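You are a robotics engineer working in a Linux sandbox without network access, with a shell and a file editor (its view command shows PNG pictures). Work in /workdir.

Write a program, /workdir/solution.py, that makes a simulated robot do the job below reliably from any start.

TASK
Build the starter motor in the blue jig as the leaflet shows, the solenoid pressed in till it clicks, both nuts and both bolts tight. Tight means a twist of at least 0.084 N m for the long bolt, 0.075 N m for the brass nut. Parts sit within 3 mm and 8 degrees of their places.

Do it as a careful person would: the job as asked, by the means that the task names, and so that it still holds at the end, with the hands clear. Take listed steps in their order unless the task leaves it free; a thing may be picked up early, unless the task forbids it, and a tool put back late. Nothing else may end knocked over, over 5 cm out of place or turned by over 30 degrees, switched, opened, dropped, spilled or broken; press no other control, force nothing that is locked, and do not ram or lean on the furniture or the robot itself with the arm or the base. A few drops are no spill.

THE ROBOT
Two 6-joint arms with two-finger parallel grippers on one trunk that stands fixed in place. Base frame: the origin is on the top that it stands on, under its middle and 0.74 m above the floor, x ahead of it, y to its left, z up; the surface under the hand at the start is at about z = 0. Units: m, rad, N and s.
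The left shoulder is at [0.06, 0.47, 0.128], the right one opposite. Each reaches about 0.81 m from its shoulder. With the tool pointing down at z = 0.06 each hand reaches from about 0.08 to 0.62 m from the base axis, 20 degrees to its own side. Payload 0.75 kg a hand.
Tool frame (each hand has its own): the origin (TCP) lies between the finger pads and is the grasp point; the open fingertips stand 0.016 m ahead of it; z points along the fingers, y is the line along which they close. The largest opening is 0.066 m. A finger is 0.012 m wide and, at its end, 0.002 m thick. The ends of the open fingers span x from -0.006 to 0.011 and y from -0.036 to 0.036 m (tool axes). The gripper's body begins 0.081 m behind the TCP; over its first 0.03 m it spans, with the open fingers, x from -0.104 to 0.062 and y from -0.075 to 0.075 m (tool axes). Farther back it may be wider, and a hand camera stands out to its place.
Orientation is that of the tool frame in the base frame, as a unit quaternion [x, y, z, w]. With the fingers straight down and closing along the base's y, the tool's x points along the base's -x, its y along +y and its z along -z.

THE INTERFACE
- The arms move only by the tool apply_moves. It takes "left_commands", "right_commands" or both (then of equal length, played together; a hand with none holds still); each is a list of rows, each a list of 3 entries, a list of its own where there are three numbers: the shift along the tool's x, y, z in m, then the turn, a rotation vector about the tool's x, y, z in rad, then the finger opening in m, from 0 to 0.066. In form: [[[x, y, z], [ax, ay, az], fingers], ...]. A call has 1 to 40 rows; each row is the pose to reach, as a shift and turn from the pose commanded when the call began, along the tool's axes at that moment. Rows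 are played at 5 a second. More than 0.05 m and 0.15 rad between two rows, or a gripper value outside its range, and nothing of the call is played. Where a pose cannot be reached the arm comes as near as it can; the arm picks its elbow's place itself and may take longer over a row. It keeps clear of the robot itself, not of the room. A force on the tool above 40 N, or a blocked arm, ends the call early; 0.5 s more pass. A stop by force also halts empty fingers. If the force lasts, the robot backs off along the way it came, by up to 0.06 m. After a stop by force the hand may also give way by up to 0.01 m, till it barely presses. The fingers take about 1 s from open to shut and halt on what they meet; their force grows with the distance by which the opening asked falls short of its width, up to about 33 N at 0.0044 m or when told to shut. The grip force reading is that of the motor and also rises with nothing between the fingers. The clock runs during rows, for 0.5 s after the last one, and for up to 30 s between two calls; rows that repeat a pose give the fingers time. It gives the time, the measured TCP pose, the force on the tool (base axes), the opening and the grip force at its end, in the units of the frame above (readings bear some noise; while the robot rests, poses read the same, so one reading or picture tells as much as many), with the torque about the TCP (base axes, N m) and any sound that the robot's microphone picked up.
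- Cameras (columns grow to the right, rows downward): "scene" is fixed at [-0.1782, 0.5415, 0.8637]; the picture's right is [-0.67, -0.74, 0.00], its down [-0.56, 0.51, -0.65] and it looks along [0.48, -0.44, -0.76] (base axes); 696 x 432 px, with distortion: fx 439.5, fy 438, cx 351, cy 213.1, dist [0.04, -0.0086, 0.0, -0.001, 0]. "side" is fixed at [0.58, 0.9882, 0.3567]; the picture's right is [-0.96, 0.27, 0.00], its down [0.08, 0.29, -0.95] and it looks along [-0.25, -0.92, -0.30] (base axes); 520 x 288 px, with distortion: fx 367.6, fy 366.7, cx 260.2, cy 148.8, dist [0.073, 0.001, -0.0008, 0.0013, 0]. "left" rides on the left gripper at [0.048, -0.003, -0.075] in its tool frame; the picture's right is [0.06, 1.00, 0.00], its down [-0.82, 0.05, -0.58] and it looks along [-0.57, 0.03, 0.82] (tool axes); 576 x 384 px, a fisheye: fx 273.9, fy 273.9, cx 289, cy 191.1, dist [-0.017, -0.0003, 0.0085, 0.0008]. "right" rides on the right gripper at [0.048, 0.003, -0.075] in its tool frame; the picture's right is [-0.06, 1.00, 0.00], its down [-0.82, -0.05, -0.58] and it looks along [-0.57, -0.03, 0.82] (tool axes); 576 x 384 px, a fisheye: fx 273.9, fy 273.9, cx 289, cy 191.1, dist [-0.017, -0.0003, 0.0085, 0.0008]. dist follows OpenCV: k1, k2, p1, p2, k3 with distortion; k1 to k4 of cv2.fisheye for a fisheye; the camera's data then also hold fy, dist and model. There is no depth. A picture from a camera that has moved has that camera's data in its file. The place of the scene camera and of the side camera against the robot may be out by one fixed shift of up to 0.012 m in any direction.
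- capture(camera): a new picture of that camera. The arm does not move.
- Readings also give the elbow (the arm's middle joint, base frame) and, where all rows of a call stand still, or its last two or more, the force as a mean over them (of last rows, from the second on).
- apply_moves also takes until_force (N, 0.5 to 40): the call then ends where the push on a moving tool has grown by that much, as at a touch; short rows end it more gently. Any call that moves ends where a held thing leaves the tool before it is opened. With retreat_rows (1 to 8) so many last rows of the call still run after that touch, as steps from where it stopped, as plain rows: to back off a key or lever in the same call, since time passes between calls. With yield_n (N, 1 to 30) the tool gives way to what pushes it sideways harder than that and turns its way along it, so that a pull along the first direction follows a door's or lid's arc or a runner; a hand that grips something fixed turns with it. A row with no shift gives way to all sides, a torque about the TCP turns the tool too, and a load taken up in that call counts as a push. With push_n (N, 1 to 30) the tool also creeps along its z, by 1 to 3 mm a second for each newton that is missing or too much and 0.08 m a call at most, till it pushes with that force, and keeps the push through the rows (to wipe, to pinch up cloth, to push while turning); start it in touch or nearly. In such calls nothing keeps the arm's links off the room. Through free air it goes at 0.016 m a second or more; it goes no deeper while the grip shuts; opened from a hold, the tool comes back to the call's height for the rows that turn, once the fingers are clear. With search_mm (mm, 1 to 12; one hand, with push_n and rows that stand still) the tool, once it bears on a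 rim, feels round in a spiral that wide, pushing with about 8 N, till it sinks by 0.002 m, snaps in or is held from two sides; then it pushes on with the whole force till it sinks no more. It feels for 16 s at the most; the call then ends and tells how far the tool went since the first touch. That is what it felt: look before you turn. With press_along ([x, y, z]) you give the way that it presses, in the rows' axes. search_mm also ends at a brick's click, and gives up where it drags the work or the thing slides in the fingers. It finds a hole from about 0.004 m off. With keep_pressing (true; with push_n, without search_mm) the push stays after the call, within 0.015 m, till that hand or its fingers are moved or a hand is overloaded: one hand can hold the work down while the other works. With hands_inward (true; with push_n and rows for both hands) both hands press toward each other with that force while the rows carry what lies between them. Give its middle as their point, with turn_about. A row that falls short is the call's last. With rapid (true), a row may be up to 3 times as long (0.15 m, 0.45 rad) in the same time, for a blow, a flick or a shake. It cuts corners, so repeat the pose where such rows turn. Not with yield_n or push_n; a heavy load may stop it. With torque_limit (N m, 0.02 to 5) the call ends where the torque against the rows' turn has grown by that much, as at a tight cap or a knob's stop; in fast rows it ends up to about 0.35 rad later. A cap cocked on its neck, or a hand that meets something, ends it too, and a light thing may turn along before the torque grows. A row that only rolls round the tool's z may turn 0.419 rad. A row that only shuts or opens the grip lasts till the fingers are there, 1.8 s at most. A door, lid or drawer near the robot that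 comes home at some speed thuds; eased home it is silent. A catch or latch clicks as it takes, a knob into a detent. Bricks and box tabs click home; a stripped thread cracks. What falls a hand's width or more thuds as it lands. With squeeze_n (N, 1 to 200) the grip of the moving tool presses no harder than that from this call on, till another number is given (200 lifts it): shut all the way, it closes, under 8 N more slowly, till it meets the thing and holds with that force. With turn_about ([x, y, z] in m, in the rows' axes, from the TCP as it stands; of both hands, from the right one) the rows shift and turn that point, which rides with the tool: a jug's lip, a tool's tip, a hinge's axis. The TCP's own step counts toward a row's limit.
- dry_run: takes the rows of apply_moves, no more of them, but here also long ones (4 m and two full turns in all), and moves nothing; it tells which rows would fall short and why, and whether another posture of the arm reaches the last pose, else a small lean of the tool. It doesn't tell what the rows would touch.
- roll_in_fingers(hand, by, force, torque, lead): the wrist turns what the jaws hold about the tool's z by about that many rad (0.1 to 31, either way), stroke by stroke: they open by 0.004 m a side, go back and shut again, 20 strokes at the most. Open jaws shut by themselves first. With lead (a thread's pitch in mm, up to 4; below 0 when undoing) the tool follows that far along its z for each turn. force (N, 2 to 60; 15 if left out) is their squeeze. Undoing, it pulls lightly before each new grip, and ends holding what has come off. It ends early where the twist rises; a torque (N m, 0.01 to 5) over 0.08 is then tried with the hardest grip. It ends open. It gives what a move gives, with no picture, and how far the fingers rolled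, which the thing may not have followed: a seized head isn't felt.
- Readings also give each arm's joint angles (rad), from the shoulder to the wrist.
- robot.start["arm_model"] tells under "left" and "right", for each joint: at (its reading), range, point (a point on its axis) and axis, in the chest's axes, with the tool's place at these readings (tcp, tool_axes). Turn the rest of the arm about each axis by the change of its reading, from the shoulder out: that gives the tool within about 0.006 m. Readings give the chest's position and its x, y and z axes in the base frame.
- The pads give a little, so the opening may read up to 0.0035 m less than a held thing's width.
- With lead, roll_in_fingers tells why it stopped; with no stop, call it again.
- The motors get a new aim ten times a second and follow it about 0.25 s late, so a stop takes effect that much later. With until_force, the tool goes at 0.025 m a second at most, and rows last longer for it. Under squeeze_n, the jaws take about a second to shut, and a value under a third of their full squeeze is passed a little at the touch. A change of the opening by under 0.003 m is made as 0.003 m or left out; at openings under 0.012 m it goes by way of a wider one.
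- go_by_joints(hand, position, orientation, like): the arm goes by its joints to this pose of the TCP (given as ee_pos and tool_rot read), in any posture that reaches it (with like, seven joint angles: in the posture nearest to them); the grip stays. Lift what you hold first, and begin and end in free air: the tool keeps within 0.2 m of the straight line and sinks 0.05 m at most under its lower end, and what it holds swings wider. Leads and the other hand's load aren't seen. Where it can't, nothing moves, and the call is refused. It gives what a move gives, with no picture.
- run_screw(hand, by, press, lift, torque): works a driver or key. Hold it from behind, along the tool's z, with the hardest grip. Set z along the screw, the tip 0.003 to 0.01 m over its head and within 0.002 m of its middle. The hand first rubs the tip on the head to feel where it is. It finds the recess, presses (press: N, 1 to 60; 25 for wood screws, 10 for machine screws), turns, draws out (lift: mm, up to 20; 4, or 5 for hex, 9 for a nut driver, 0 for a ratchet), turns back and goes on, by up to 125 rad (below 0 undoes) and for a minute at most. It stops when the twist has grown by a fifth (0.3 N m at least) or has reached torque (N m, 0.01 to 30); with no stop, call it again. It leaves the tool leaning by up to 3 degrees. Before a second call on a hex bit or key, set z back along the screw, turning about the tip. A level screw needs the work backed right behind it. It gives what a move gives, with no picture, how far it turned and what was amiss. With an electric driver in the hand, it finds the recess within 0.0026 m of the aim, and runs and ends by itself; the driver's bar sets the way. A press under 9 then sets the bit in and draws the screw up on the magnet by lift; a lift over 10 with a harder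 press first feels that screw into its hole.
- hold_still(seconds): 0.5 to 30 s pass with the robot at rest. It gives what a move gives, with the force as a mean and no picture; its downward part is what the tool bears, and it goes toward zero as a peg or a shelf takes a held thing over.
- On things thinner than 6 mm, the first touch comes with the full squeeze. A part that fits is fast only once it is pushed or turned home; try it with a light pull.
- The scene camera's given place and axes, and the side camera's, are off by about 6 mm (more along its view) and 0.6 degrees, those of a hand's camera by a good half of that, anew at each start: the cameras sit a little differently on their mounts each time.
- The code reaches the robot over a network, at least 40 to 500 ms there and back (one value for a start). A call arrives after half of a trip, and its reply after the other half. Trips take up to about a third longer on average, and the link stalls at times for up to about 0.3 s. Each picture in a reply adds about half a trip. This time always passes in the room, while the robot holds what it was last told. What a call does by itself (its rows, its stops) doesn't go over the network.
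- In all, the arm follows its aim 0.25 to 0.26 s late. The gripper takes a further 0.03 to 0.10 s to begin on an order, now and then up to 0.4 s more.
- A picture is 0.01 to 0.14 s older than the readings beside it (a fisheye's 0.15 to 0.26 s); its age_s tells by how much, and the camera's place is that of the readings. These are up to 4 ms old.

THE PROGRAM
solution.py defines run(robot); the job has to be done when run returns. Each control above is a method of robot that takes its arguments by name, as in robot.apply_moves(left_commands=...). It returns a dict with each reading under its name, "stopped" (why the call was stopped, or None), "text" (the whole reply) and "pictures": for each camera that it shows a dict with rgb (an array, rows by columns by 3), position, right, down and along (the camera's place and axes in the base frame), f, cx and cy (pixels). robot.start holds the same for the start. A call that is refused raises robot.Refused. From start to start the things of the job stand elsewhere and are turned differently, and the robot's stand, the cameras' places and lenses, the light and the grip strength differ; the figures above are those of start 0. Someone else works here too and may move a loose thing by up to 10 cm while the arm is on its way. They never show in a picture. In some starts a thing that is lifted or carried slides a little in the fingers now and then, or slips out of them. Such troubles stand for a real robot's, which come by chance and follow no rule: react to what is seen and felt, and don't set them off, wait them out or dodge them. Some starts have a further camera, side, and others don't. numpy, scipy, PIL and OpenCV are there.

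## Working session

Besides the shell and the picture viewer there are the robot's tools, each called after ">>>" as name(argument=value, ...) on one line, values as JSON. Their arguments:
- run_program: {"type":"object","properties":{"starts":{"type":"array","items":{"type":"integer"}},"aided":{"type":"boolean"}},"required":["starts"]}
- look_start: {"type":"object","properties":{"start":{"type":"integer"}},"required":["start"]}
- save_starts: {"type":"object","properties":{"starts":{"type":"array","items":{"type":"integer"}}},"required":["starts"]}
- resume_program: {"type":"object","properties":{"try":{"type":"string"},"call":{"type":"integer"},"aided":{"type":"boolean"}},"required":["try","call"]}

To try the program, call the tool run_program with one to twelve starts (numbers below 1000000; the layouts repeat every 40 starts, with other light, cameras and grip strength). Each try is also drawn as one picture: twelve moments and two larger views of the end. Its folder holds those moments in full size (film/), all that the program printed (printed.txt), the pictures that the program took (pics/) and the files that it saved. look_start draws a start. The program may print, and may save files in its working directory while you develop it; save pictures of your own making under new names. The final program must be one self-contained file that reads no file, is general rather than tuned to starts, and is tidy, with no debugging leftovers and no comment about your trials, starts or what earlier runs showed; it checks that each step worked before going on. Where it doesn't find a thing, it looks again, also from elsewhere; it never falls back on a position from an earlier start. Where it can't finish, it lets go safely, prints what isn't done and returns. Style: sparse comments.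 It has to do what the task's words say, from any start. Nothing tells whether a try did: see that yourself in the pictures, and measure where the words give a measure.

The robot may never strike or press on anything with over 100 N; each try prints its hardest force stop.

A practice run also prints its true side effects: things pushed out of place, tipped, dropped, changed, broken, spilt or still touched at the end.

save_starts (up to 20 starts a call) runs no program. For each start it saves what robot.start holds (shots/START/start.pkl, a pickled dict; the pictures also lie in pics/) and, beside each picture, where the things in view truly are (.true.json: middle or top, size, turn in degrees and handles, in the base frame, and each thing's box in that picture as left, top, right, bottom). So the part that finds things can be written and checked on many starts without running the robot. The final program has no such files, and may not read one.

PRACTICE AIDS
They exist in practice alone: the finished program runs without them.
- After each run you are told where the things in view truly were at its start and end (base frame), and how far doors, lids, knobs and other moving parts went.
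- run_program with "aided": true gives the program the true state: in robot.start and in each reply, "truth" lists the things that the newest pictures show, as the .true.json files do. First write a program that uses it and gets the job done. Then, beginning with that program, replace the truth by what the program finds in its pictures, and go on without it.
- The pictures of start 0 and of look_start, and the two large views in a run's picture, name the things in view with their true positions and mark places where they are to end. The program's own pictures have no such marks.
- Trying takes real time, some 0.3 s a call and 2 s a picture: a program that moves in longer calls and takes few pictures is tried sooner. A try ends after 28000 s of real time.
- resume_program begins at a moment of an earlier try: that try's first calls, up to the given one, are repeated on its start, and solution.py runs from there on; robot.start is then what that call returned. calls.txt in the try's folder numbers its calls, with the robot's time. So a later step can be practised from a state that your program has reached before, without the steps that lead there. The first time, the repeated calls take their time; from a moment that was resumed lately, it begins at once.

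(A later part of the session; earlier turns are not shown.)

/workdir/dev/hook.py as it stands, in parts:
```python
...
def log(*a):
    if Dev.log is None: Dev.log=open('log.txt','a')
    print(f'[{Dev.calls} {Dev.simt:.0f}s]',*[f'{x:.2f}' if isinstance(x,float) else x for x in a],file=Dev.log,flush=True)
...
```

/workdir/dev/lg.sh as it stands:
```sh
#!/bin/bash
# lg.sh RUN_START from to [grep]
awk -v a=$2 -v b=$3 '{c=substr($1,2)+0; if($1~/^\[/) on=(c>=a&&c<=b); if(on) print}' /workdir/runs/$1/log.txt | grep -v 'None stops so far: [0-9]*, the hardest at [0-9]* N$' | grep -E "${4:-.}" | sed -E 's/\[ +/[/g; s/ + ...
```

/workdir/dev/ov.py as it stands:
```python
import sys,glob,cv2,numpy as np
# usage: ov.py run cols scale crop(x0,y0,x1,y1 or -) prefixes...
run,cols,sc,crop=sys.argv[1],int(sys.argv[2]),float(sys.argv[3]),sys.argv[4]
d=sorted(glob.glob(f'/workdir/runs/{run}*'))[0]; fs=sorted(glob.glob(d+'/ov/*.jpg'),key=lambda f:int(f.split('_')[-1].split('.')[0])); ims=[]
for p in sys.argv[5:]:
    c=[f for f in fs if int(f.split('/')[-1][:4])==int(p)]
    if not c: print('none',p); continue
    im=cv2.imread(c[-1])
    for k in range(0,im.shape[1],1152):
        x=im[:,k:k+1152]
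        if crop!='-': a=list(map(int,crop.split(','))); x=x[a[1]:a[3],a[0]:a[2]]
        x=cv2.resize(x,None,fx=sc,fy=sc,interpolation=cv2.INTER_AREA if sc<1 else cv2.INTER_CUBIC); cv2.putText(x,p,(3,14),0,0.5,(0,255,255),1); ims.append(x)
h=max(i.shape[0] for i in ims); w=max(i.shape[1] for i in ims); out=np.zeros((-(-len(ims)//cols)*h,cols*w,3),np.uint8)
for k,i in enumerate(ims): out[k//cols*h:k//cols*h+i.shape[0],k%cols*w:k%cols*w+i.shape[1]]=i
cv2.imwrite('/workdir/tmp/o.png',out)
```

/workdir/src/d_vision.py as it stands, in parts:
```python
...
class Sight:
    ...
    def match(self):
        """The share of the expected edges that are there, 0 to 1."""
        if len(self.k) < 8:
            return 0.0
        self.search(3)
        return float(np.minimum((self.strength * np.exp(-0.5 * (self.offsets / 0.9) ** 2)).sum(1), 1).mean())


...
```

```bash
cd /workdir; for r in 45 50 54; do echo == $r; W=150 dev/lg.sh 052_start$r 0 9999 "CHECKPOINT (tighten|snug|place (nut|cover|bolt))|driver|stroke|  look|tighten |pop" | sed -E 's/rss.*//' | head -64; done | cut -c1-140 | head -120
```

```text
== 45
[755 1066s] CHECKPOINT place nut 
[794 1116s] CHECKPOINT tighten nut 
[794 1116s] driver 1 0.00 0.07
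[800 1134s] look 7.16 [0.2 -0.1 6.9 -0. -0. 3.3] 0.68 0.61 []
[806 1147s] stroke -155.84 144.16 299.49 False 12.60 [-1.9 -2.4 -0.6] -0.62
[809 1148s] look 5.90 [-0.4 0.7 7. -0.1 -0. -54.8] 0.67 0.40 []
[813 1160s] stroke -156.85 143.15 299.20 False 12.60 [-2.6 -2.7 0.4] -0.83
[816 1162s] look 6.00 [-0.2 0.3 4.8 -0. 0.1 -53.9] 0.68 0.34 []
[821 1174s] stroke -157.17 142.83 299.03 False 12.60 [1. 1.9 0.2] -1.49
[824 1175s] look 3.72 [-0.2 0.8 4.7 -0. -0. -50.8] 0.55 0.41 []
[827 1185s] stroke -160.00 140.00 299.37 False 12.60 [-0.5 -1.7 -0.4] -0.80
[830 1186s] look 3.66 [-0.2 0.5 3.1 -0. 0. -49.4] 0.65 0.38 []
[835 1198s] stroke -161.60 58.40 219.33 False 12.60 [-1.4 -1.9 -3.4] -0.32
[840 1207s] stroke -122.20 47.80 169.31 False 12.60 [-0.7 0.4 0.1] 0.17
[843 1208s] look 1.76 [0.4 0. 1. -0.1 -0. 43.7] 0.70 0.50 []
[847 1217s] stroke -75.13 -5.13 69.50 False 12.60 [0.6 1.1 -0.6] -0.16
[852 1224s] stroke -65.27 -5.27 59.59 False 12.60 [-1.6 -1.2 -1.8] -0.24
[856 1231s] stroke -65.64 -5.64 59.47 False 12.60 [-0.2 -1.1 0. ] 0.15
[860 1238s] stroke -66.02 -6.02 59.59 False 12.60 [0.6 0.1 -1. ] 0.34
[864 1245s] stroke -66.32 -6.32 59.30 False 12.60 [3.9 3.2 1.5] 0.63
[867 1247s] look -0.06 [0.1 -0.3 0.3 0.1 -0. 98.1] 0.58 0.63 []
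[871 1254s] stroke -69.46 -4.46 64.34 False 12.60 [-1.2 -1.7 -0.3] 0.72
[876 1261s] stroke -65.00 -5.00 59.64 False 12.60 [0.6 0.9 -0.1] 0.94
[881 1269s] stroke -65.33 -5.33 59.42 False 12.60 [-0.9 -0.5 0.4] 0.05
[885 1275s] stroke -65.88 -5.88 59.59 False 12.60 [-4. -5.3 -2. ] 0.44
[894 1288s] tighten False -36.73 12.00 -0.04
[895 1289s] tighten False -33.98 12.00 -0.12
[895 1289s] stroke -66.28 -6.28 32.14 True 12.00 [-1.2 -2. 0.7] 1.44
[898 1291s] look -0.70 [0.8 -0.7 -1.6 -0.1 -0. 120.7] 0.52 0.43 []
[899 1293s] CHECKPOINT place nut 
[945 1355s] CHECKPOINT tighten nut 
[945 1355s] driver 1 0.00 0.07
[950 1368s] look 7.29 [0.3 0.6 7.6 0. -0. 3.8] 0.67 0.52 []
[955 1378s] stroke -46.91 163.09 209.76 False 12.60 [0.6 -1.2 -1.9] -0.76
[959 1386s] stroke -17.22 162.78 179.34 False 12.60 [2.2 3.6 -0.6] 0.20
[962 1388s] look 6.26 [-0.4 0.3 6.1 -0. -0. -21.2] 0.63 0.64 []
[967 1398s] stroke -21.65 163.35 184.55 False 12.60 [2.3 4. 0.1] -0.62
[971 1406s] stroke -17.31 162.69 179.51 False 12.60 [0.3 0.4 0.6] -0.19
[974 1407s] look 4.79 [-0.7 0.4 4.8 -0. -0. -23.4] 0.63 0.53 []
[977 1415s] stroke -19.69 165.31 184.61 False 12.60 [2.6 4.5 2.8] 0.16
[981 1424s] stroke -14.85 165.15 179.39 False 12.60 [-1.4 -1.4 -0.4] 0.40
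[984 1426s] look 3.53 [-0.7 0.3 3.3 0. 0. -28.3] 0.68 0.44 []
[988 1434s] stroke -14.90 165.10 179.16 False 12.60 [3.7 4.6 -0.2] -0.72
[993 1444s] stroke -15.71 164.29 179.56 False 12.60 [0.6 1. 0.4] -0.04
[996 1445s] look 2.02 [-0.5 0.2 2.1 0. 0. -24.6] 0.65 0.54 []
[1000 1454s] stroke -18.46 161.54 179.51 False 12.60 [2.1 1.3 0.1] -0.16
[1005 1467s] stroke -18.81 161.19 179.56 False 12.60 [0.2 0.3 1.3] -0.52
[1008 1468s] look 0.84 [-0.5 -0. 1. -0.1 -0.1 -22.8] 0.64 0.60 []
[1011 1480s] stroke -20.01 164.99 184.55 False 12.60 [0.6 1.2 0.2] 0.01
[1020 1498s] tighten False 128.92 12.00 -0.01
[1021 1499s] tighten False 131.72 12.00 -0.11
[1021 1499s] stroke -15.17 164.83 146.73 True 12.00 [-1.8 -2.8 -0.2] -0.53
[1024 1501s] look -0.11 [-0.3 0.1 -0.1 -0. -0. 0.8] 0.62 0.50 []
[1025 1503s] CHECKPOINT place cover 
[1074 1560s] CHECKPOINT place bolt 
[1143 1654s] CHECKPOINT place bolt 
[1263 1852s] CHECKPOINT snug bolt 
[1263 1852s] driver 1 1.50 0.04
[1269 1865s] look 7.36 [0.5 0.6 7.1 -0.3 -0. -1.2] 0.62 0.66 []
[1277 1879s] stroke -109.56 165.44 275.19 False 9.20 [-2.8 -8.7 -1.4] -0.39
[1284 1893s] stroke -134.73 165.27 299.37 False 9.20 [-2.3 -5.5 0.6] -0.94
[1287 1894s] look 5.79 [0.4 0.7 6.3 0.3 -0.1 39.6] 0.55 0.64 []
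[1293 1908s] stroke -149.26 150.74 299.31 False 9.20 [3.6 7.2 8.1] 0.26
[1296 1910s] look 5.63 [0.2 0.5 5. 0. -0.1 46.5] 0.56 0.61 []
== 50
[903 1302s] CHECKPOINT place nut 
[945 1353s] CHECKPOINT tighten nut 
[945 1353s] driver 1 0.00 0.07
[951 1363s] look 6.93 [-0.6 -0.5 8.5 0.1 -0. 1.2] 0.66 0.45 []
[959 1375s] stroke -46.10 163.90 209.70 False 12.50 [3.1 4.6 2. ] 0.03
[963 1383s] stroke -16.49 163.51 179.22 False 12.50 [1. 0.8 3. ] -0.73
[966 1385s] look 7.10 [1.1 1. 9.2 -0.1 0. -146.7] 0.64 0.45 []
[971 1394s] stroke -17.50 162.50 179.45 False 12.50 [-1. -0.7 0.6] -1.29
[975 1402s] stroke -18.01 161.99 179.16 False 12.50 [-0.4 0.8 -0.2] -1.08
[978 1403s] look 7.97 [0.8 0.9 8.1 -0. 0. -144.8] 0.66 0.48 []
[984 1414s] stroke -19.68 165.32 184.26 False 12.50 [-2.8 -4. -0.4] -2.03
[990 1424s] stroke -15.16 164.84 179.79 False 12.50 [0.3 -0.9 -0.6] -1.22
[993 1425s] look 6.87 [1. 0.9 7.1 -0.1 0. -146.2] 0.58 0.53 []
[996 1432s] stroke -17.49 162.51 179.28 False 12.50 [-1.2 -1.6 0.3] -1.55
[1003 1443s] stroke -17.93 162.07 179.51 False 12.50 [-2.7 -4.8 0.6] -1.56
[1006 1445s] look 5.90 [0.5 0.7 5.2 -0.1 0. -144.7] 0.61 0.49 []
[1010 1454s] stroke -19.27 165.73 184.72 False 12.50 [1.5 2.6 1. ] -0.62
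[1014 1462s] stroke -14.81 165.19 179.11 False 12.50 [0. 1.5 1.3] -0.49
[1017 1463s] look 3.97 [0.9 1. 4.6 -0.1 0. -147.1] 0.59 0.50 []
[1020 1469s] stroke -15.98 164.02 179.28 False 12.50 [1.7 3.3 4.8] -1.11
[1025 1478s] stroke -16.54 163.46 179.28 False 12.50 [0.4 -1.4 0.9] -0.64
[1028 1480s] look 3.33 [0.9 0.9 3.8 -0.1 0. -145.7] 0.59 0.48 []
[1034 1491s] tighten False 111.73 12.20 -0.05
[1035 1493s] tighten False 114.02 12.20 0.00
[1035 1493s] stroke -17.85 162.15 131.49 True 12.20 [-2. -0.1 -0.5] -1.12
[1038 1494s] look 3.38 [-1.2 -0. -1. -0. -0. -99.6] 0.63 0.48 []
[1039 1496s] CHECKPOINT place nut 
[1082 1561s] CHECKPOINT tighten nut 
[1082 1561s] driver 1 0.00 0.07
[1088 1575s] look 7.09 [-0.4 -0.9 8.7 0.1 0.1 2.3] 0.74 0.43 []
[1096 1589s] stroke -110.51 164.49 274.39 False 12.50 [0.9 0.2 0.6] -0.41
[1101 1601s] stroke -136.13 163.87 299.08 False 12.50 [0.4 1.3 0.1] 0.04
[1104 1602s] look 6.72 [-0.5 -0.1 5.2 -0. -0.1 -150.9] 0.71 0.57 []
[1110 1615s] stroke -137.50 162.50 299.66 False 12.50 [1. 2.7 1.1] -1.27
[1113 1616s] look 4.16 [-0.7 -0. 3.4 0. -0.1 -150.1] 0.68 0.39 []
[1118 1629s] stroke -138.88 161.12 299.43 False 12.50 [0.9 0.7 0.9] 0.07
[1121 1630s] look 2.41 [-0.6 -0.1 2.7 0. -0.1 -150.3] 0.69 0.38 []
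[1125 1641s] stroke -138.92 161.08 298.91 False 12.50 [-3. -7.4 -2.9] 0.68
[1128 1642s] look 1.65 [-0.8 -0.1 1.7 0. -0.1 -146.5] 0.65 0.67 []
[1132 1659s] stroke -142.37 157.63 299.37 False 12.50 [-0.7 0.9 -0.4] -0.99
[1135 1660s] look 0.66 [-0.6 0. 0.7 0. -0.1 -144.3] 0.70 0.48 []
[1141 1676s] stroke -24.25 165.75 189.42 False 12.50 [0.9 0.5 1.6] -1.43
[1146 1688s] stroke -14.56 165.44 179.39 False 12.50 [-2.7 -4.2 -0.6] -1.09
[1149 1690s] look -0.53 [-0.3 0.2 0. -0.1 -0.1 -154. ] 0.66 0.51 []
[1157 1701s] tighten False 8.08 12.20 0.02
[1158 1704s] tighten False 15.30 12.20 -0.02
[1158 1704s] stroke -15.06 164.94 30.19 True 12.20 [-0.8 -2.1 -0.4] -2.14
[1161 1705s] look -0.10 [-0.8 -0.3 0.2 0. 0. -0. ] 0.68 0.50 []
[1162 1707s] CHECKPOINT place cover 
[1256 1858s] CHECKPOINT place bolt 
[1359 1994s] CHECKPOINT place bolt 
[1430 2111s] CHECKPOINT snug bolt 
[1430 2111s] driver 1 0.00 0.06
[1435 2123s] look 7.48 [0.4 0.8 7.3 -0.1 -0.1 3.8] 0.68 0.51 [(0.173, -95.0)]
```

```bash
cd /workdir; W=150 dev/lg.sh 052_start50 1430 1570 "driver|stroke|centre|look|tighten|left the" | sed -E 's/reply apply_moves//' | cut -c1-120 | head -110
```

```text
[1430 2111s] driver 1 0.00 0.06
[1435 2123s] look 7.48 [0.4 0.8 7.3 -0.1 -0.1 3.8] 0.68 0.51 [(0.173, -95.0)]
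[1435 2123s] centre [-0.2 -0.4 -11.9]
[1436 2126s] centre [-0.6 -1. 3.4]
[1437 2127s] centre [-1. -0.4 1.9]
[1440 2130s] centre [1. -0.7 -2.6]
[1441 2130s] centre [1. 0.6 1.3]
[1442 2131s] centre [-0.2 0.7 -2.1]
[1445 2137s] stroke -113.63 161.37 274.39 False 9.50 [0.4 0.5 -2. ] 1.65
[1447 2141s] centre [-0.5 -0.9 0. ]
[1448 2142s] centre [-0.5 0.4 1.3]
[1449 2143s] centre [0.3 0.1 -0.4]
[1451 2150s] stroke -139.11 160.89 298.97 False 9.10 [4.6 11.4 9.2] 0.65
[1454 2151s] look 6.01 [0.5 1.1 6. 0.1 -0.1 34.5] 0.41 0.50 [(0.172, 84.0)]
[1455 2155s] centre [-1. 0.5 -2.2]
[1456 2156s] centre [-0.3 -1.4 0.6]
[1457 2157s] centre [0.2 -0.3 1.2]
[1460 2163s] stroke -143.23 156.77 299.49 False 9.50 [-3.3 -8.8 -5. ] 1.13
[1463 2164s] look 5.38 [0.5 0.7 5.3 -0.2 0. 44.7] 0.56 0.46 [(0.171, 148.0)]
[1464 2168s] centre [-0.5 1.7 -1.5]
[1465 2169s] centre [0.4 0.7 -1.7]
[1466 2170s] centre [0.1 0.3 -2.1]
[1469 2177s] stroke -153.02 146.98 299.31 False 9.10 [-0.3 -2.6 -1. ] 0.82
[1472 2179s] look 4.59 [-0.2 -0. 5.1 -0.1 -0.3 51.3] 0.51 0.48 [(0.17, -142.0)]
[1473 2183s] centre [-0.3 -2. -1. ]
[1474 2184s] centre [0.5 -1.3 1.5]
[1475 2185s] centre [0.1 1.6 1.6]
[1478 2192s] stroke -160.97 139.03 299.89 False 9.10 [1.9 4.8 2.7] 1.27
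[1481 2194s] look 4.44 [-0.3 0.5 3. 0.1 0.1 63.5] 0.56 0.49 [(0.169, -75.0)]
[1482 2198s] centre [-0.8 1.8 -4.5]
[1483 2199s] centre [-1.3 0.4 -1.8]
[1484 2200s] centre [-0.5 -0.6 2.2]
[1487 2205s] stroke -113.61 161.39 274.50 False 9.10 [-2.6 -5.3 -2. ] 0.24
[1489 2210s] centre [-0.8 -0. -1.8]
[1490 2211s] centre [0.2 -0.3 -1. ]
[1491 2212s] centre [0.3 -0.5 1.7]
[1494 2217s] stroke -139.04 160.96 299.60 False 9.10 [1.7 1.2 1. ] 1.65
[1497 2218s] look 1.74 [0.5 -0.4 0.6 -0.2 0. 31.4] 0.46 0.50 [(0.168, 83.0)]
[1498 2221s] CHECKPOINT tighten bolt rss 701 1498 real 3182 wait 2827 cpu 264
[1498 2221s] driver 1 10.50 -0.12
[1504 2234s] look 8.07 [-0.6 0.7 7.4 -0.2 0.2 28. ] 0.50 0.33 [(0.173, -107.0)]
[1504 2234s] centre [-0.6 0.2 -3.7]
[1505 2236s] centre [0. -0.7 -2.6]
[1506 2236s] centre [0.1 -0.3 -0.5]
[1508 2239s] centre [-0.1 0.2 -1.6]
[1509 2240s] centre [0.3 0.2 -4.2]
[1510 2241s] centre [0.1 -0.2 0.4]
[1512 2248s] stroke -108.97 166.03 274.73 False 9.10 [0.8 1.2 0.7] 0.75
[1514 2252s] centre [-0.3 0.8 -1.8]
[1515 2253s] centre [-0.5 1.2 -2.6]
[1516 2254s] centre [-0.8 -0.4 -1.9]
[1519 2260s] stroke -133.91 166.09 299.49 False 9.10 [-2.9 -3.2 -0.2] 0.22
[1522 2262s] look 6.15 [-0.2 0.5 6.5 0. 0.2 74.2] 0.60 0.40 [(0.172, 69.0)]
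[1523 2266s] centre [0.4 1.4 -3.5]
[1524 2267s] centre [0.6 0.5 -2.9]
[1525 2268s] centre [0.5 0.4 -2.4]
[1527 2270s] stroke -154.91 145.09 0.00 False 6.80 [-2.9 -6.8 -5.1] 3.99
[1530 2272s] look 6.46 [-0.2 1.1 7.1 -0.1 0.1 76.3] 0.36 0.29 [(0.172, 90.0)]
[1531 2273s] centre [-0.8 2. -5.1]
[1532 2275s] centre [-0.3 -0.1 -2. ]
[1533 2276s] centre [0. 0.1 -0.8]
[1535 2279s]  stopped in row 5 (right hand): the held thing left the tool; the commanded pose is now the measured one st
[1537 2283s] tighten True -46.18 0.00 0.06
[1538 2285s] tighten True -26.53 0.00 0.03
[1539 2288s] tighten True -6.82 0.00 0.03
[1540 2290s] tighten True 12.61 0.00 0.01
[1541 2292s] tighten True 32.49 0.00 0.00
[1542 2295s] tighten True 51.91 0.00 0.07
[1543 2297s] tighten True 71.51 0.00 0.05
[1544 2300s] tighten True 90.99 0.00 -0.03
[1545 2302s] tighten True 110.52 0.00 0.03
[1546 2305s] tighten True 129.89 0.00 0.06
[1547 2306s] tighten True 142.61 0.00 0.04
[1547 2306s] stroke -157.04 142.96 299.71 False 0.00 [-4.6 -7.2 -5.2] -0.91
[1550 2308s] look 7.08 [-0. 0.7 6.3 -0.1 0.2 90.3] 0.60 0.33 [(0.172, 83.0)]
[1551 2312s] centre [-15.3 10.5 0.7]
[1552 2314s] centre [-7.8 3.2 3.7]
[1553 2315s] centre [-2.2 1.1 -0.4]
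[1556 2322s] stroke -111.88 163.12 274.62 False 9.50 [2.7 5.8 8.1] -0.83
[1558 2327s] centre [-2.3 2.4 -0.4]
[1559 2329s] centre [-1.3 0.9 0.9]
[1560 2330s] centre [-1.3 1.5 -1.3]
[1563 2337s] stroke -136.83 163.17 299.14 False 9.10 [-2.4 -5.6 0.7] 0.02
[1566 2339s] look 5.01 [-0.4 0.5 5.8 0. 0.1 56.5] 0.51 0.45 [(0.17, -168.0)]
[1567 2343s] centre [-0.1 2. -2.2]
[1568 2344s] centre [-0.9 -1.2 0. ]
[1569 2345s] centre [-0.4 1.5 3.5]
```

```bash
cd /workdir; W=200 dev/lg.sh 052_start51 371 470 | grep -vE "study" | uniq | head -50; grep -E "slipped|isn't where" runs/052_start*/log.txt | sed -E 's/runs.052_start//; s/.log.txt//' | cut -c1-100 | head -40
```

```text
[371 546s] inspect planet [-0.3 0.2 0.4 0.9 -0.6 -0.1] 0.58 0
[371 546s] TRUTH [('planet carrier', [0.275, -0.08, 0.08], -68.0, 0), ('planet gear', [0.289, -0.074, 0.113], 39.0, 0), ('planet gear', [0.488, 0.219, 0.006], -71.0, 0), ('planet gear', [0.263, -0.07,
[371 546s] CHECKPOINT place planet rss 421 371 real 604 wait 418 cpu 85
[371 546s] plan left [np.int64(14), np.int64(1)] True -1.60 -0.60 [0. 20.]
[374 552s] locate planet [-0.4 -0.9 0.1] [0.3 0.2 0.8] tool [0.5 -0.1 0.2 -0.1 0.1 0.1] 0.64
[378 556s] locate planet [0.3 0.3 0.4] [-0.2 0.6 0.2] tool [0.2 0.2 1.3 -0. 0.1 0. ] 0.60
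[382 560s] at grasp [-0.7 0.5 -2.2 0.1 0.1 0.2] [-0.7 0.3 -2.2]
[385 564s] gap 16.50 18.00 32.30 [-1. 0.9 -3.1 -0.1 0.1 0.4]
[387 565s] held planet [-1.9 -1.2 -3.3 0.4 0.4 0.7] 0.53 0.53 
[387 565s] insert -0.52 [6. 6.]
[389 569s] route True 34 tilt 0.00 [-0.3 0.8 1.1 -0.5 1.6 2.2] [-1.1 0.6 1. -0.3 1.1 0.7] 0.15
[393 573s] held planet [-0.3 -0.2 -0.3 0.6 -0.4 0.4] 0.46 0.47 
[393 573s] over planet [-0.2 -0.2 -0.3 1.1 -1. 0. ] 0.45 0.50 [('est-true', array([-0.4, 0.6, 1.2]), 1, 1.5)]
[393 573s] gate [-0.2 0.8 10.2] [1.2 -0.9 0.5]
[400 579s] held planet [-0.3 -0.3 -0.3 -0.2 0.2 -0.1] 0.47 0.49 
[400 579s] over planet [-0.1 -0.1 -0.1 -0.2 -0.7 0. ] 0.46 0.56 [('est-true', array([0.7, -0.2, 1.4]), 2, 0.7)]
[400 579s] gate [0.9 -0.3 -0.6] [-0.4 -0.6 0.5]
[402 582s] lower 7.36 [-0.7 -0.1 2.3] [-0.5 0.1 1.8] 16.50
[403 584s] lower 0.00 [-0.1 0.1 0.6] [0.9 -2.3 2. ] 16.50
[403 584s] down [0.1 0.1 6.6 -0. 0.1 -0.1]
[408 587s] inspect planet [-3.8 -0.7 -3.5 1.7 0.7 -0.1] 0.61 0
[408 587s] plan left [np.int64(18), np.int64(1)] True -3.56 -0.60 [2. 12.]
[411 596s] locate planet [0.8 3.4 0.5] [-0.3 -0.1 -0.1] tool [1.7 -1. 4.1 0.1 0.2 0. ] 0.65
[413 598s] locate planet [-0. 0. -0.1] [0.1 1.4 0. ] tool [-0.2 0. -0.2 -0.1 -0.1 0. ] 0.56
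[417 603s] at grasp [1. -2.4 -0.7 0.2 -0. 0.2] [0.3 -4.8 2. ]
[420 616s] gap 21.60 18.00 31.30 [4.3 -5.1 -2.3 0.2 0.2 0.2]
[422 617s] held planet [1.2 -1.2 1. -0.2 0.7 0.8] 0.39 0.46 [3.1 -3.9 -0.9 0.4 -6.2 -10.1]
[422 617s] insert -0.83 [9. 6.]
[422 617s] route True 19 tilt 0.00 [-1.3 0.6 1. 0.2 1.1 -0.7] [-1.1 0.6 1. -0.4 1.2 0.9] 0.10
[426 622s] held planet [-0.7 -1.1 3.6 -0.7 -0.9 -1.2] 0.39 0.41 
[426 622s] over planet [-0.6 -0.6 4.1 -2.3 -2.7 -0.3] 0.40 0.44 [('est-true', array([-1.4, 2.2, 7. ]), 12, 5.1)]
[426 622s] gate [0.8 0.8 15.5] [-3.2 -3.9 2.1]
[432 628s] held planet [-0.3 0.5 -0.2 -0.3 -0.3 -0.4] 0.36 0.36 
[432 628s] over planet [0.3 -0.3 -0.3 -1.1 -2. 0. ] 0.38 0.46 [('est-true', array([-1.5, 0.8, 6.2]), 17, 3.2)]
[432 628s] gate [0.9 -3.4 9.8] [-2. -2.5 0. ]
[438 635s] held planet [0.2 1.4 0.9 -0.7 -0.1 -0.1] 0.41 0.42 
[438 635s] over planet [0. -0.3 -0.1 -2. 0.1 -0. ] 0.44 0.43 [('est-true', array([-1.2, 1.2, 5.5]), 18, 3.4)]
[438 635s] gate [0.6 -2.6 9.1] [-3.2 -0.9 -1.7]
[448 648s] held planet [1.3 0. 0.8 -0.7 0.2 0.4] 0.43 0.45 
[448 648s] over planet [1.2 0.1 1. -1.5 -1.8 0.1] 0.42 0.42 [('est-true', array([-0.1, 0.9, 5.7]), 21, 4.2)]
[448 648s] gate [3.4 -0.3 16.4] [-2.7 -3.2 9.2]
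[452 655s] reply apply_moves stopped in row 5 (left hand): the force on the tool passed its limit at 40 N (the readings are from after the stop); the commanded pose is now the measured one stops so fa
[454 655s] held planet [2.1 2.1 -3.3 0.1 -1.7 -1.7] 0.30 0.38 [-1.3 -5.8 -15.2 -2.9 -3.8 -8.1]
[454 655s] over planet [2.4 0.4 -6.4 5.9 -0.8 0.3] 0.31 0.37 [('est-true', array([-0.5, -2.4, -0.2]), 26, 6.1)]
[454 655s] gate [4.5 -3.5 9.4] [5.8 -1.9 1.5]
[455 657s] TROUBLE in insert the planet slipped out of the fingers
[455 657s] TROUBLE the planet slipped out of the fingers
[465 671s] inspect planet [12.3 -1. 27.6 9.8 -5.8 16.6] 0.65 0.65
[465 671s] plan right [np.int64(5), np.int64(5)] True -1.71 -0.20 [0. 20.]
[468 677s] locate planet [1.2 -3.3 0.4] [1.2 1.7 -4.9] tool [-0.9 1.1 3.4 0.6 0. -0.1] 0.46
40:[1528 2321s] TROUBLE the nut slipped out of the fingers
40:[1966 2890s] TROUBLE the nut slipped out of the fingers
40:[1981 2921s] TROUBLE the nut isn't where it was
40:[2162 3180s] TROUBLE in insert the nut slipped out of the fingers
40:[2162 3180s] TROUBLE the nut slipped out of the fingers
40:[2175 3206s] TROUBLE the nut isn't where it was
40:[2175 3206s] TROUBLE the nut couldn't be put in its place: the nut isn't where it was
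40:[2245 3312s] TROUBLE the bolt slipped out of the fingers
45:[274 422s] TROUBLE the planet isn't where it was
45:[1609 2368s] TROUBLE the bolt isn't where it was
45:[1627 2398s] TROUBLE the bolt isn't where it was
45:[1944 2726s] TROUBLE the bolt isn't where it was
45:[1964 2764s] TROUBLE the bolt isn't where it was
45:[1975 2780s] TROUBLE the bolt isn't where it was
45:[1986 2800s] TROUBLE the bolt isn't where it was
45:[2063 2910s] TROUBLE the bolt isn't where it was
45:[2139 3018s] TROUBLE the bolt isn't where it was
45:[2155 3052s] TROUBLE the bolt isn't where it was
45:[2166 3069s] TROUBLE the bolt isn't where it was
45:[2177 3088s] TROUBLE the bolt isn't where it was
45:[2188 3104s] TROUBLE the bolt isn't where it was
45:[2199 3119s] TROUBLE the bolt isn't where it was
45:[2199 3119s] TROUBLE the bolt couldn't be put in its place: the bolt isn't where it was
50:[241 406s] TROUBLE the ring isn't where it was
50:[308 518s] TROUBLE the carrier isn't where it was
50:[377 643s] TROUBLE the carrier isn't where it was
50:[1183 1747s] TROUBLE in insert the cover slipped out of the fingers
50:[1183 1747s] TROUBLE the cover slipped out of the fingers
50:[1206 1789s] TROUBLE the cover slipped out of the fingers
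51:[455 657s] TROUBLE in insert the planet slipped out of the fingers
51:[455 657s] TROUBLE the planet slipped out of the fingers
51:[729 975s] TROUBLE the planet isn't where it was
51:[742 995s] TROUBLE the planet isn't where it was
51:[757 1027s] TROUBLE the planet isn't where it was
51:[801 1138s] TROUBLE the planet isn't where it was
51:[876 1246s] TROUBLE in insert the bearing slipped out of the fingers
51:[876 1246s] TROUBLE the bearing slipped out of the fingers
63:[108 210s] TROUBLE the nose slipped out of the fingers
63:[1584 2112s] TROUBLE the bearing slipped out of the fingers
63:[2618 3420s] TROUBLE the bearing slipped out of the fingers
```

```bash
cd /workdir; W=190 dev/lg.sh 052_start63 425 545 | grep -vE "study" | uniq | head -48;  W=500 dev/lg.sh 052_start63 440 545 TRUTH; python3 dev/ov.py 052_start51 2 1.5 330,60,830,400 371 408
```

```text
[425 656s] inspect planet [0.4 0. -0.3 -0.9 -0.8 0.8] 0.55 0
[425 656s] TRUTH [('planet carrier', [0.325, 0.07, 0.08], -113.0, 0), ('planet gear', [0.339, 0.064, 0.113], -73.0, 0), ('planet gear', [0.323, 0.085, 0.113], -174.0, 0), ('planet gear', [0.
[425 656s] CHECKPOINT place planet rss 472 425 real 674 wait 477 cpu 93
[425 656s] plan left [np.int64(3), np.int64(7)] True -1.69 -0.60 [0. 20.]
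[428 664s] locate planet [-0.1 -0.6 0.6] [-0. 0.7 0.4] tool [-2.8 0.1 4.5 0.1 -0.5 0.1] 0.61
[432 668s] locate planet [0.1 0.1 0.3] [-0. 0.7 0.4] tool [-0.2 -0.1 0.6 0. -0.1 0. ] 0.56
[433 670s] at grasp [-0.3 -0.4 0.6 0.1 -0.1 0.1] [1.7 0.6 2.1]
[435 673s] reply apply_moves stopped in row 1 (left hand): the held thing left the tool; the commanded pose is now the measured one stopped in row 1 (left hand): the held thing left the tool
[436 674s] gap 16.70 18.00 31.80 [-0.6 0. 2.3 0.1 0.2 0. ]
[438 676s] held planet [-0.9 -0.9 -1. -0.8 2.2 1.2] 0.35 0.52 [-2.5 -1.9 -17.2 -2.3 3.7 1.8]
[438 676s] insert -0.00 [0. 6.]
[441 681s] route True 43 tilt 0.00 [0.3 0.5 1.5 -0.2 1.6 -0.3] [-0.8 0.4 1.2 -0.5 1.5 -1.5] 0.20
[445 686s] held planet [0.1 0. -0.1 -0.3 -0.3 -0.6] 0.51 0.47 
[445 686s] over planet [0.9 -0.3 0.6 -1.5 -4.3 -0.2] 0.52 0.39 [('est-true', array([-0.1, 0.4, -10.9]), 6, 4.7)]
[445 686s] gate [1. 0.7 11.9] [-1.9 -4.3 0. ]
[449 689s] held planet [-0.1 -0.1 0.6 -0.5 0.8 0.3] 0.48 0.46 
[449 689s] over planet [1.1 -0.6 -1.1 -3.1 -5. 0. ] 0.51 0.48 [('est-true', array([-0.2, -0.1, -11.5]), 5, 5.9)]
[449 689s] gate [1.1 0.1 -0.4] [-3.1 -5. -0.4]
[455 694s] held planet [-0.2 0. -0.1 0.1 0.3 0.1] 0.46 0.48 
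[455 694s] over planet [-0.1 -1. -0.9 -5.2 -0.5 -0.7] 0.36 0.45 [('est-true', array([-1.2, 0.4, -12.9]), 9, 5.0)]
[455 694s] gate [0.8 -0.8 -1.7] [-5. -0.5 -0.4]
[459 698s] held planet [-0.1 -0.1 0.6 0.3 0.8 1. ] 0.38 0.42 [0.6 -0.7 3.5 -0.2 -0.7 -2.3]
[459 698s] over planet [0.1 -0.8 -1.1 -6.7 -3.6 -0.5] 0.36 0.49 [('est-true', array([-1.9, 1.4, -13.5]), 14, 7.7)]
[459 698s] gate [-0.7 -0.9 -1.2] [-6.8 -3.7 -1.1]
[463 701s] held planet [1.5 -3.3 6.2 -2.9 1.6 -1.5] 0.41 0.45 [1.7 -3.9 8.4 -3.9 3.2 0.7]
[463 701s] over planet [0.4 -3.3 -0.6 -8.3 0.5 -0.7] 0.38 0.41 [('est-true', array([-2.7, 1.1, -14.7]), 21, 8.8)]
[463 701s] gate [0.1 -3.4 -0.6] [-8.8 0.5 -0.6]
[469 707s] held planet [0.8 0.2 0.7 0.9 -0.6 0.3] 0.36 0.44 [2.7 -7. 15.6 -4.2 4.1 3.1]
[469 707s] over planet [0.3 -1.3 -3.9 -10.6 -0. -1.6] 0.29 0.62 [('est-true', array([-2.9, 2.8, -18.6]), 30, 10.2)]
[469 707s] gate [-0.3 -0.9 -7.6] [-10.2 0.3 -2.8]
[469 707s] TROUBLE in insert the left arm can't reach along that line
[469 707s] insert -0.02 [0. 6.]
[470 713s] route False 17 tilt 9.76 [-0.9 0.9 0.5 -0.4 2.1 -1.9] [-0.8 0.6 1. -0.5 1.8 -2.6] 0.03
[470 713s] route True 17 tilt 9.76 [-0.9 0.9 0.5 -0.4 2.1 -1.9] [-0.8 0.6 1. -0.5 1.8 -2.6] 0.72
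[474 717s] held planet [-1.1 0.8 -1. -0.5 0.2 -0. ] 0.29 0.28 
[474 717s] over planet [-0.6 -0.6 1.3 -0.1 -0.1 0.7] 0.27 0.46 [('est-true', array([-5.6, 1.8, -14.7]), 39, 0.1)]
[474 717s] gate [0.2 -0.1 11.1] [-0. -0.1 1.3]
[481 724s] held planet [0.3 1.2 -1.8 0.1 -0.6 -0.3] 0.32 0.34 
[481 724s] over planet [1.8 0.2 0.3 0.8 -5.2 0.5] 0.33 0.24 [('est-true', array([-4.3, 2.7, -15.4]), 39, 4.8)]
[481 724s] gate [1.5 0.4 -1.6] [0.7 -4.8 0.2]
[486 728s] held planet [-1.2 0.2 -1.3 -1.5 0.6 -0.8] 0.31 0.29 
[486 728s] over planet [1. -2.5 2.4 -3.5 -1.6 -0.2] 0.30 0.33 [('est-true', array([-3.4, 1.1, -12.5]), 39, 4.1)]
[486 728s] gate [0.7 -3. 2.2] [-3.8 -1.6 -0.2]
[491 732s] held planet [0.9 -0.4 0.7 0.4 -0.7 0.2] 0.35 0.40 [-1.6 7.5 -7. 7.9 -5.3 -1.6]
[491 732s] over planet [0.3 1. -1.1 0.5 -3.8 0.5] 0.35 0.26 [('est-true', array([-5.3, 2. , -14.2]), 44, 3.8)]
[491 732s] gate [0.2 1. -1.4] [0.6 -3.7 0.2]
[493 735s] lower 13.67 [-0.3 0.2 0.4] [1.6 -1.2 1.8] 16.70
[494 736s] lower 7.06 [-0. -0.6 0.7] [0.3 -0.6 2.8] 16.70
[501 743s] TRUTH [('planet carrier', [0.326, 0.069, 0.08], -111.0, 0), ('planet gear', [0.34, 0.064, 0.113], -71.0, 0), ('planet gear', [0.323, 0.085, 0.113], -173.0, 0), ('planet gear', [0.323, 0.057, 0.116], 93.0, 90)]
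```

View /workdir/tmp/o.png

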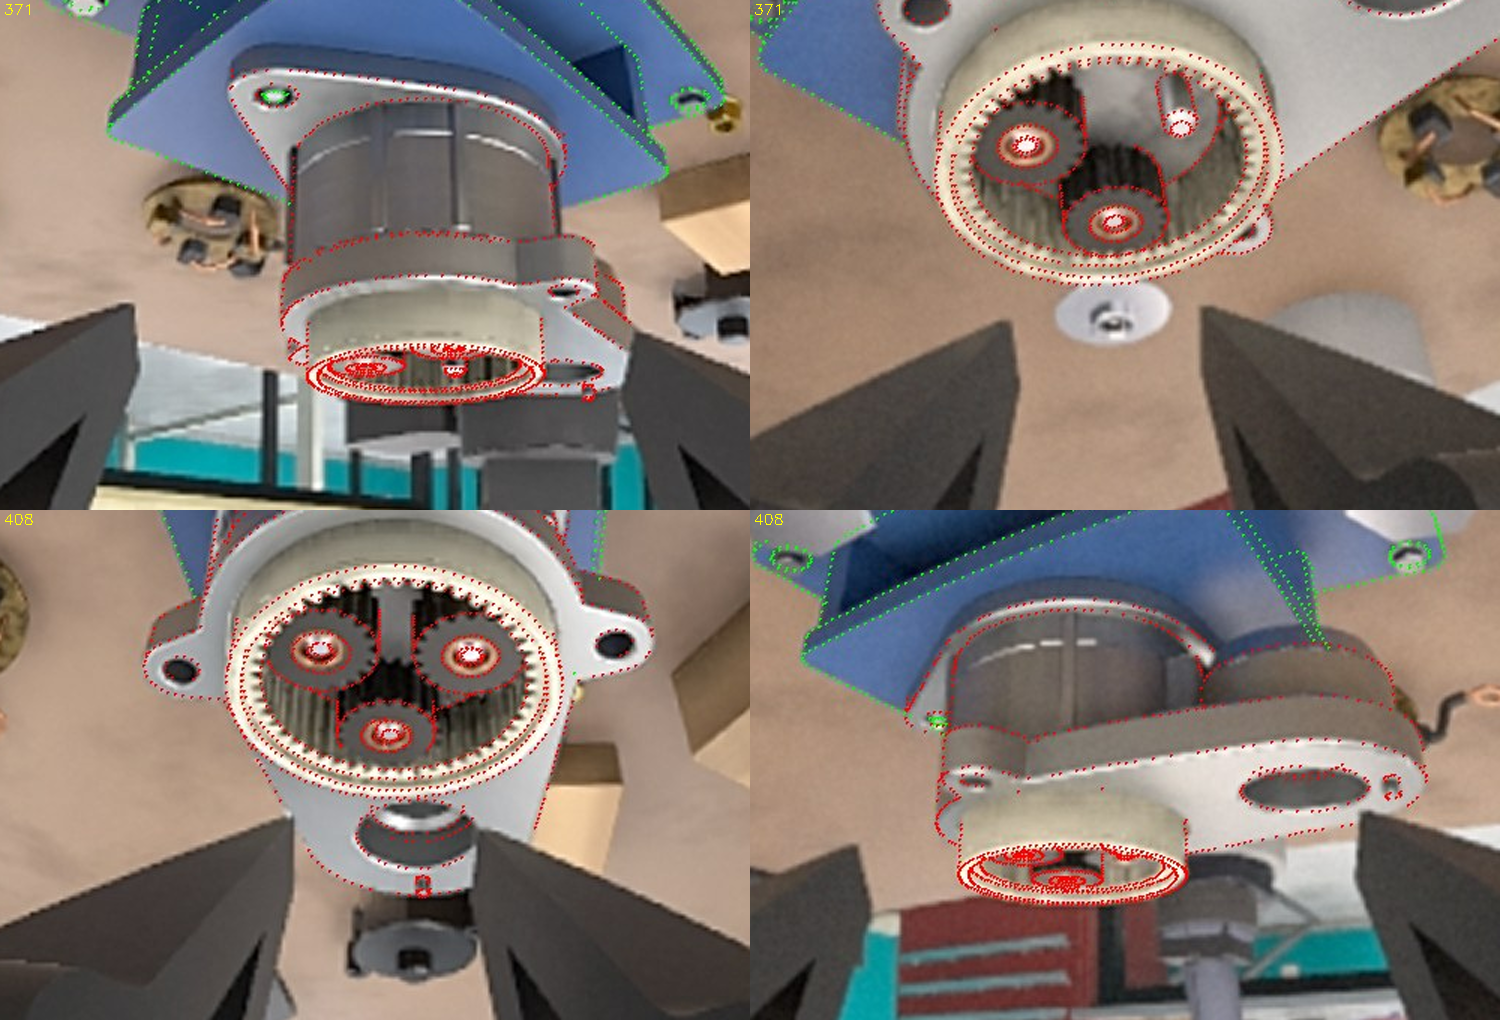

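```bash
cd /workdir; for r in 40 42 45 47 50 51 54 63; do echo -n "$r: "; grep -E "\] gap " runs/052_start$r/log.txt | head -16 | awk '{printf "%s ",$6}'; echo; done; cat > tmp/a1.py <<'E'
import re,glob,numpy as np
for f in sorted(glob.glob('/workdir/runs/052_start*/log.txt')):
    L=[re.sub(r' +',' ',l.replace('[ ','[').replace('np.float64','')) for l in open(f)]
    touched=False
    for i,l in enumerate(L):
        if '] gap ' in l: touched=False; n=0
        if ' lower ' in l: touched=True
        m=re.match(r'\[(\d+) \d+s\] held (\w+) \[(.*?)\] ([\d.]+) ([\d.]+) (.*)',l)
        if m and not touched and m[2] not in('planet','nut','bolt'):
            x=np.array(m[3].split(),float); n+=1
            if np.abs(x[:3]).max()>2.5 or np.abs(x[3:5]).max()>2: print(f.split('/')[-2][-2:],n,l.strip()[:130])
E
python3 tmp/a1.py; grep -h "inspect" runs/052_start*/log.txt | sed -E 's/ +/ /g; s/\[ /[/' | awk '{n=$4; s[n]=s[n]" "$(NF-1)} END{for(k in s) print k,s[k]}' | cut -c1-220
```

```text
40: 31.40 30.80 29.30 31.20 30.50 24.70 29.20 32.10 23.00 25.10 25.30 31.20 31.60 31.90 30.00 30.50 
42: 32.60 32.10 31.70 32.40 31.00 33.30 32.80 33.20 31.10 32.30 33.20 30.70 31.30 31.90 32.10 31.40 
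45: 33.20 31.20 30.10 31.10 22.80 31.20 30.20 33.80 33.00 31.70 32.30 33.30 33.00 30.50 31.60 31.20 
47: 26.40 26.20 24.60 24.50 25.10 25.60 25.70 25.70 23.60 25.90 25.30 24.10 25.80 
50: 33.00 32.10 30.70 24.60 30.30 25.90 32.60 31.50 33.20 33.10 32.90 32.00 33.00 32.40 31.10 31.20 
51: 33.60 33.10 30.60 31.40 32.70 31.40 32.30 31.30 31.50 30.20 33.50 30.90 31.10 31.40 31.80 
54: 31.60 30.90 30.20 30.20 29.90 30.80 30.70 30.40 29.10 30.70 31.20 28.70 29.50 30.30 30.90 31.70 
63: 32.00 31.90 31.40 29.50 25.10 30.10 25.50 32.60 31.70 32.40 31.80 30.00 30.80 31.40 31.00 31.10 
40 1 [243 433s] held carrier [0.6 0.3 -2.8 0.5 0.2 0.3] 0.68 0.69
40 1 [509 838s] held barrel [-1.4 -2.8 -0.1 -0.5 0. 0.5] 0.74 0.74
42 1 [522 680s] held barrel [0.2 -2.6 0.1 -0.1 0. -0.5] 0.74 0.74
42 1 [683 888s] held solenoid [4.8 1.6 1. 0.6 -3.9 -3.7] 0.25 0.36 [3.3 -2.5 1. -2.2 -2.3 -9.8]
45 1 [523 763s] held barrel [-0.6 7. 1.4 5.4 -0.2 0. ] 0.62 0.62
47 1 [462 710s] held armature [2.7 -1.4 0.5 -0.8 -0.9 -1. ] 0.65 0.64
47 1 [600 914s] held solenoid [17.6 -1. -0.4 -0.9 -21.5 -0.4] 0.23 0.61 [20.5 0.1 6.9 0.2 -30.5 0.4]
47 2 [605 926s] held solenoid [10.7 -1.6 -5. -1.8 -15.9 0.3] 0.19 0.64 [16.5 0. 4.5 0. -28.2 0. ]
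50 1 [684 1024s] held barrel [0.9 3.6 -0. 1.9 -1. 0.8] 0.66 0.68
51 1 [106 203s] held nose [-0.9 1. -2.1 2.2 1. -3.6] 0.57 0.57
51 6 [869 1234s] held bearing [-0.2 0. -1.9 -3.2 -6. -0. ] 0.49 0.55 [-0.2 0.1 -1.5 -4. -7.6 1.6]
51 7 [875 1243s] held bearing [-1.9 1.3 2.6 -0.2 -1.3 0.6] 0.29 0.51 [-1.5 1.1 -5.2 -9.5 -16.2 -1.2]
54 1 [447 690s] held armature [0.4 5.7 0. 2.5 -0.1 0.6] 0.66 0.66
54 1 [495 748s] held barrel [1. -1. -2.9 -0.3 -0.7 0.6] 0.64 0.64
63 3 [807 1140s] held bearing [-2.2 0.1 3.5 -0.2 0.8 -0.1] 0.60 0.60
63 3 [1087 1472s] held bearing [0.4 1.8 -3.1 2.5 -0.1 -0.1] 0.58 0.58
63 2 [1864 2483s] held bearing [-0.1 0.3 -2.8 0.2 0.6 0.1] 0.47 0.47
63 3 [2398 3138s] held bearing [-1.5 0.8 2.9 0.7 1.6 -0. ] 0.56 0.56
63 3 [2649 3464s] held bearing [3. -0.1 4.5 0.1 -1.3 -0.3] 0.47 0.60 [2.1 -0.3 -0.1 0.3 6.9 1.4]
63 4 [2654 3468s] held bearing [-2.7 0.3 -2.7 -0.7 -1.6 0.4] 0.49 0.51
63 5 [2660 3473s] held bearing [1.8 -0.6 2.8 -0.4 -1.5 -0. ] 0.52 0.51
brushes  0.57 0.52 0.50 0.51
barrel  0.63 0.66 0.62 0.62 0.58 0.74
pinion  0.65 0.74 0.73 0.74 0.70 0.77 0.69 0.62
nut  0.62 0.26 0.27 0.31 0.51 0.39 0.31 0.41 0.59 0.71 0.60 0.59 0.56
solenoid  0.62 0.57 0.64 0.61 0.59
nose  0.53 0.56 0.57 0.60 0.59 0.51 0.60 0.55
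ring  0.58 0.54 0.49 0.49 0.52 0.50 0.52 0.52
bolt  0.63 0.50 0.52 0.48 0.54 0.57 0.12 0.19 0.57 0.47 0.57 0.46
armature  0.57 0.56 0.62 0.56 0.55 0.59
plunger  0.58 0.65 0.63 0.66 0.58 0.61
bearing  0.56 0.61 0.53 0.44 0.56 0.26 0.50
carrier  0.67 0.69 0.62 0.59 0.59 0.65 0.65 0.61
planet  0.58 0.61 0.62 0.62 0.59 0.51 0.62 0.58 0.53 0.60 0.64 0.63 0.57 0.50 0.62 0.58 0.61 0.65 0.43 0.41 0.43 0.55 0.21 0.50 0.61 0.59 0.77 0.55 0.56
cover  0.61 0.59 0.60 0.62
```

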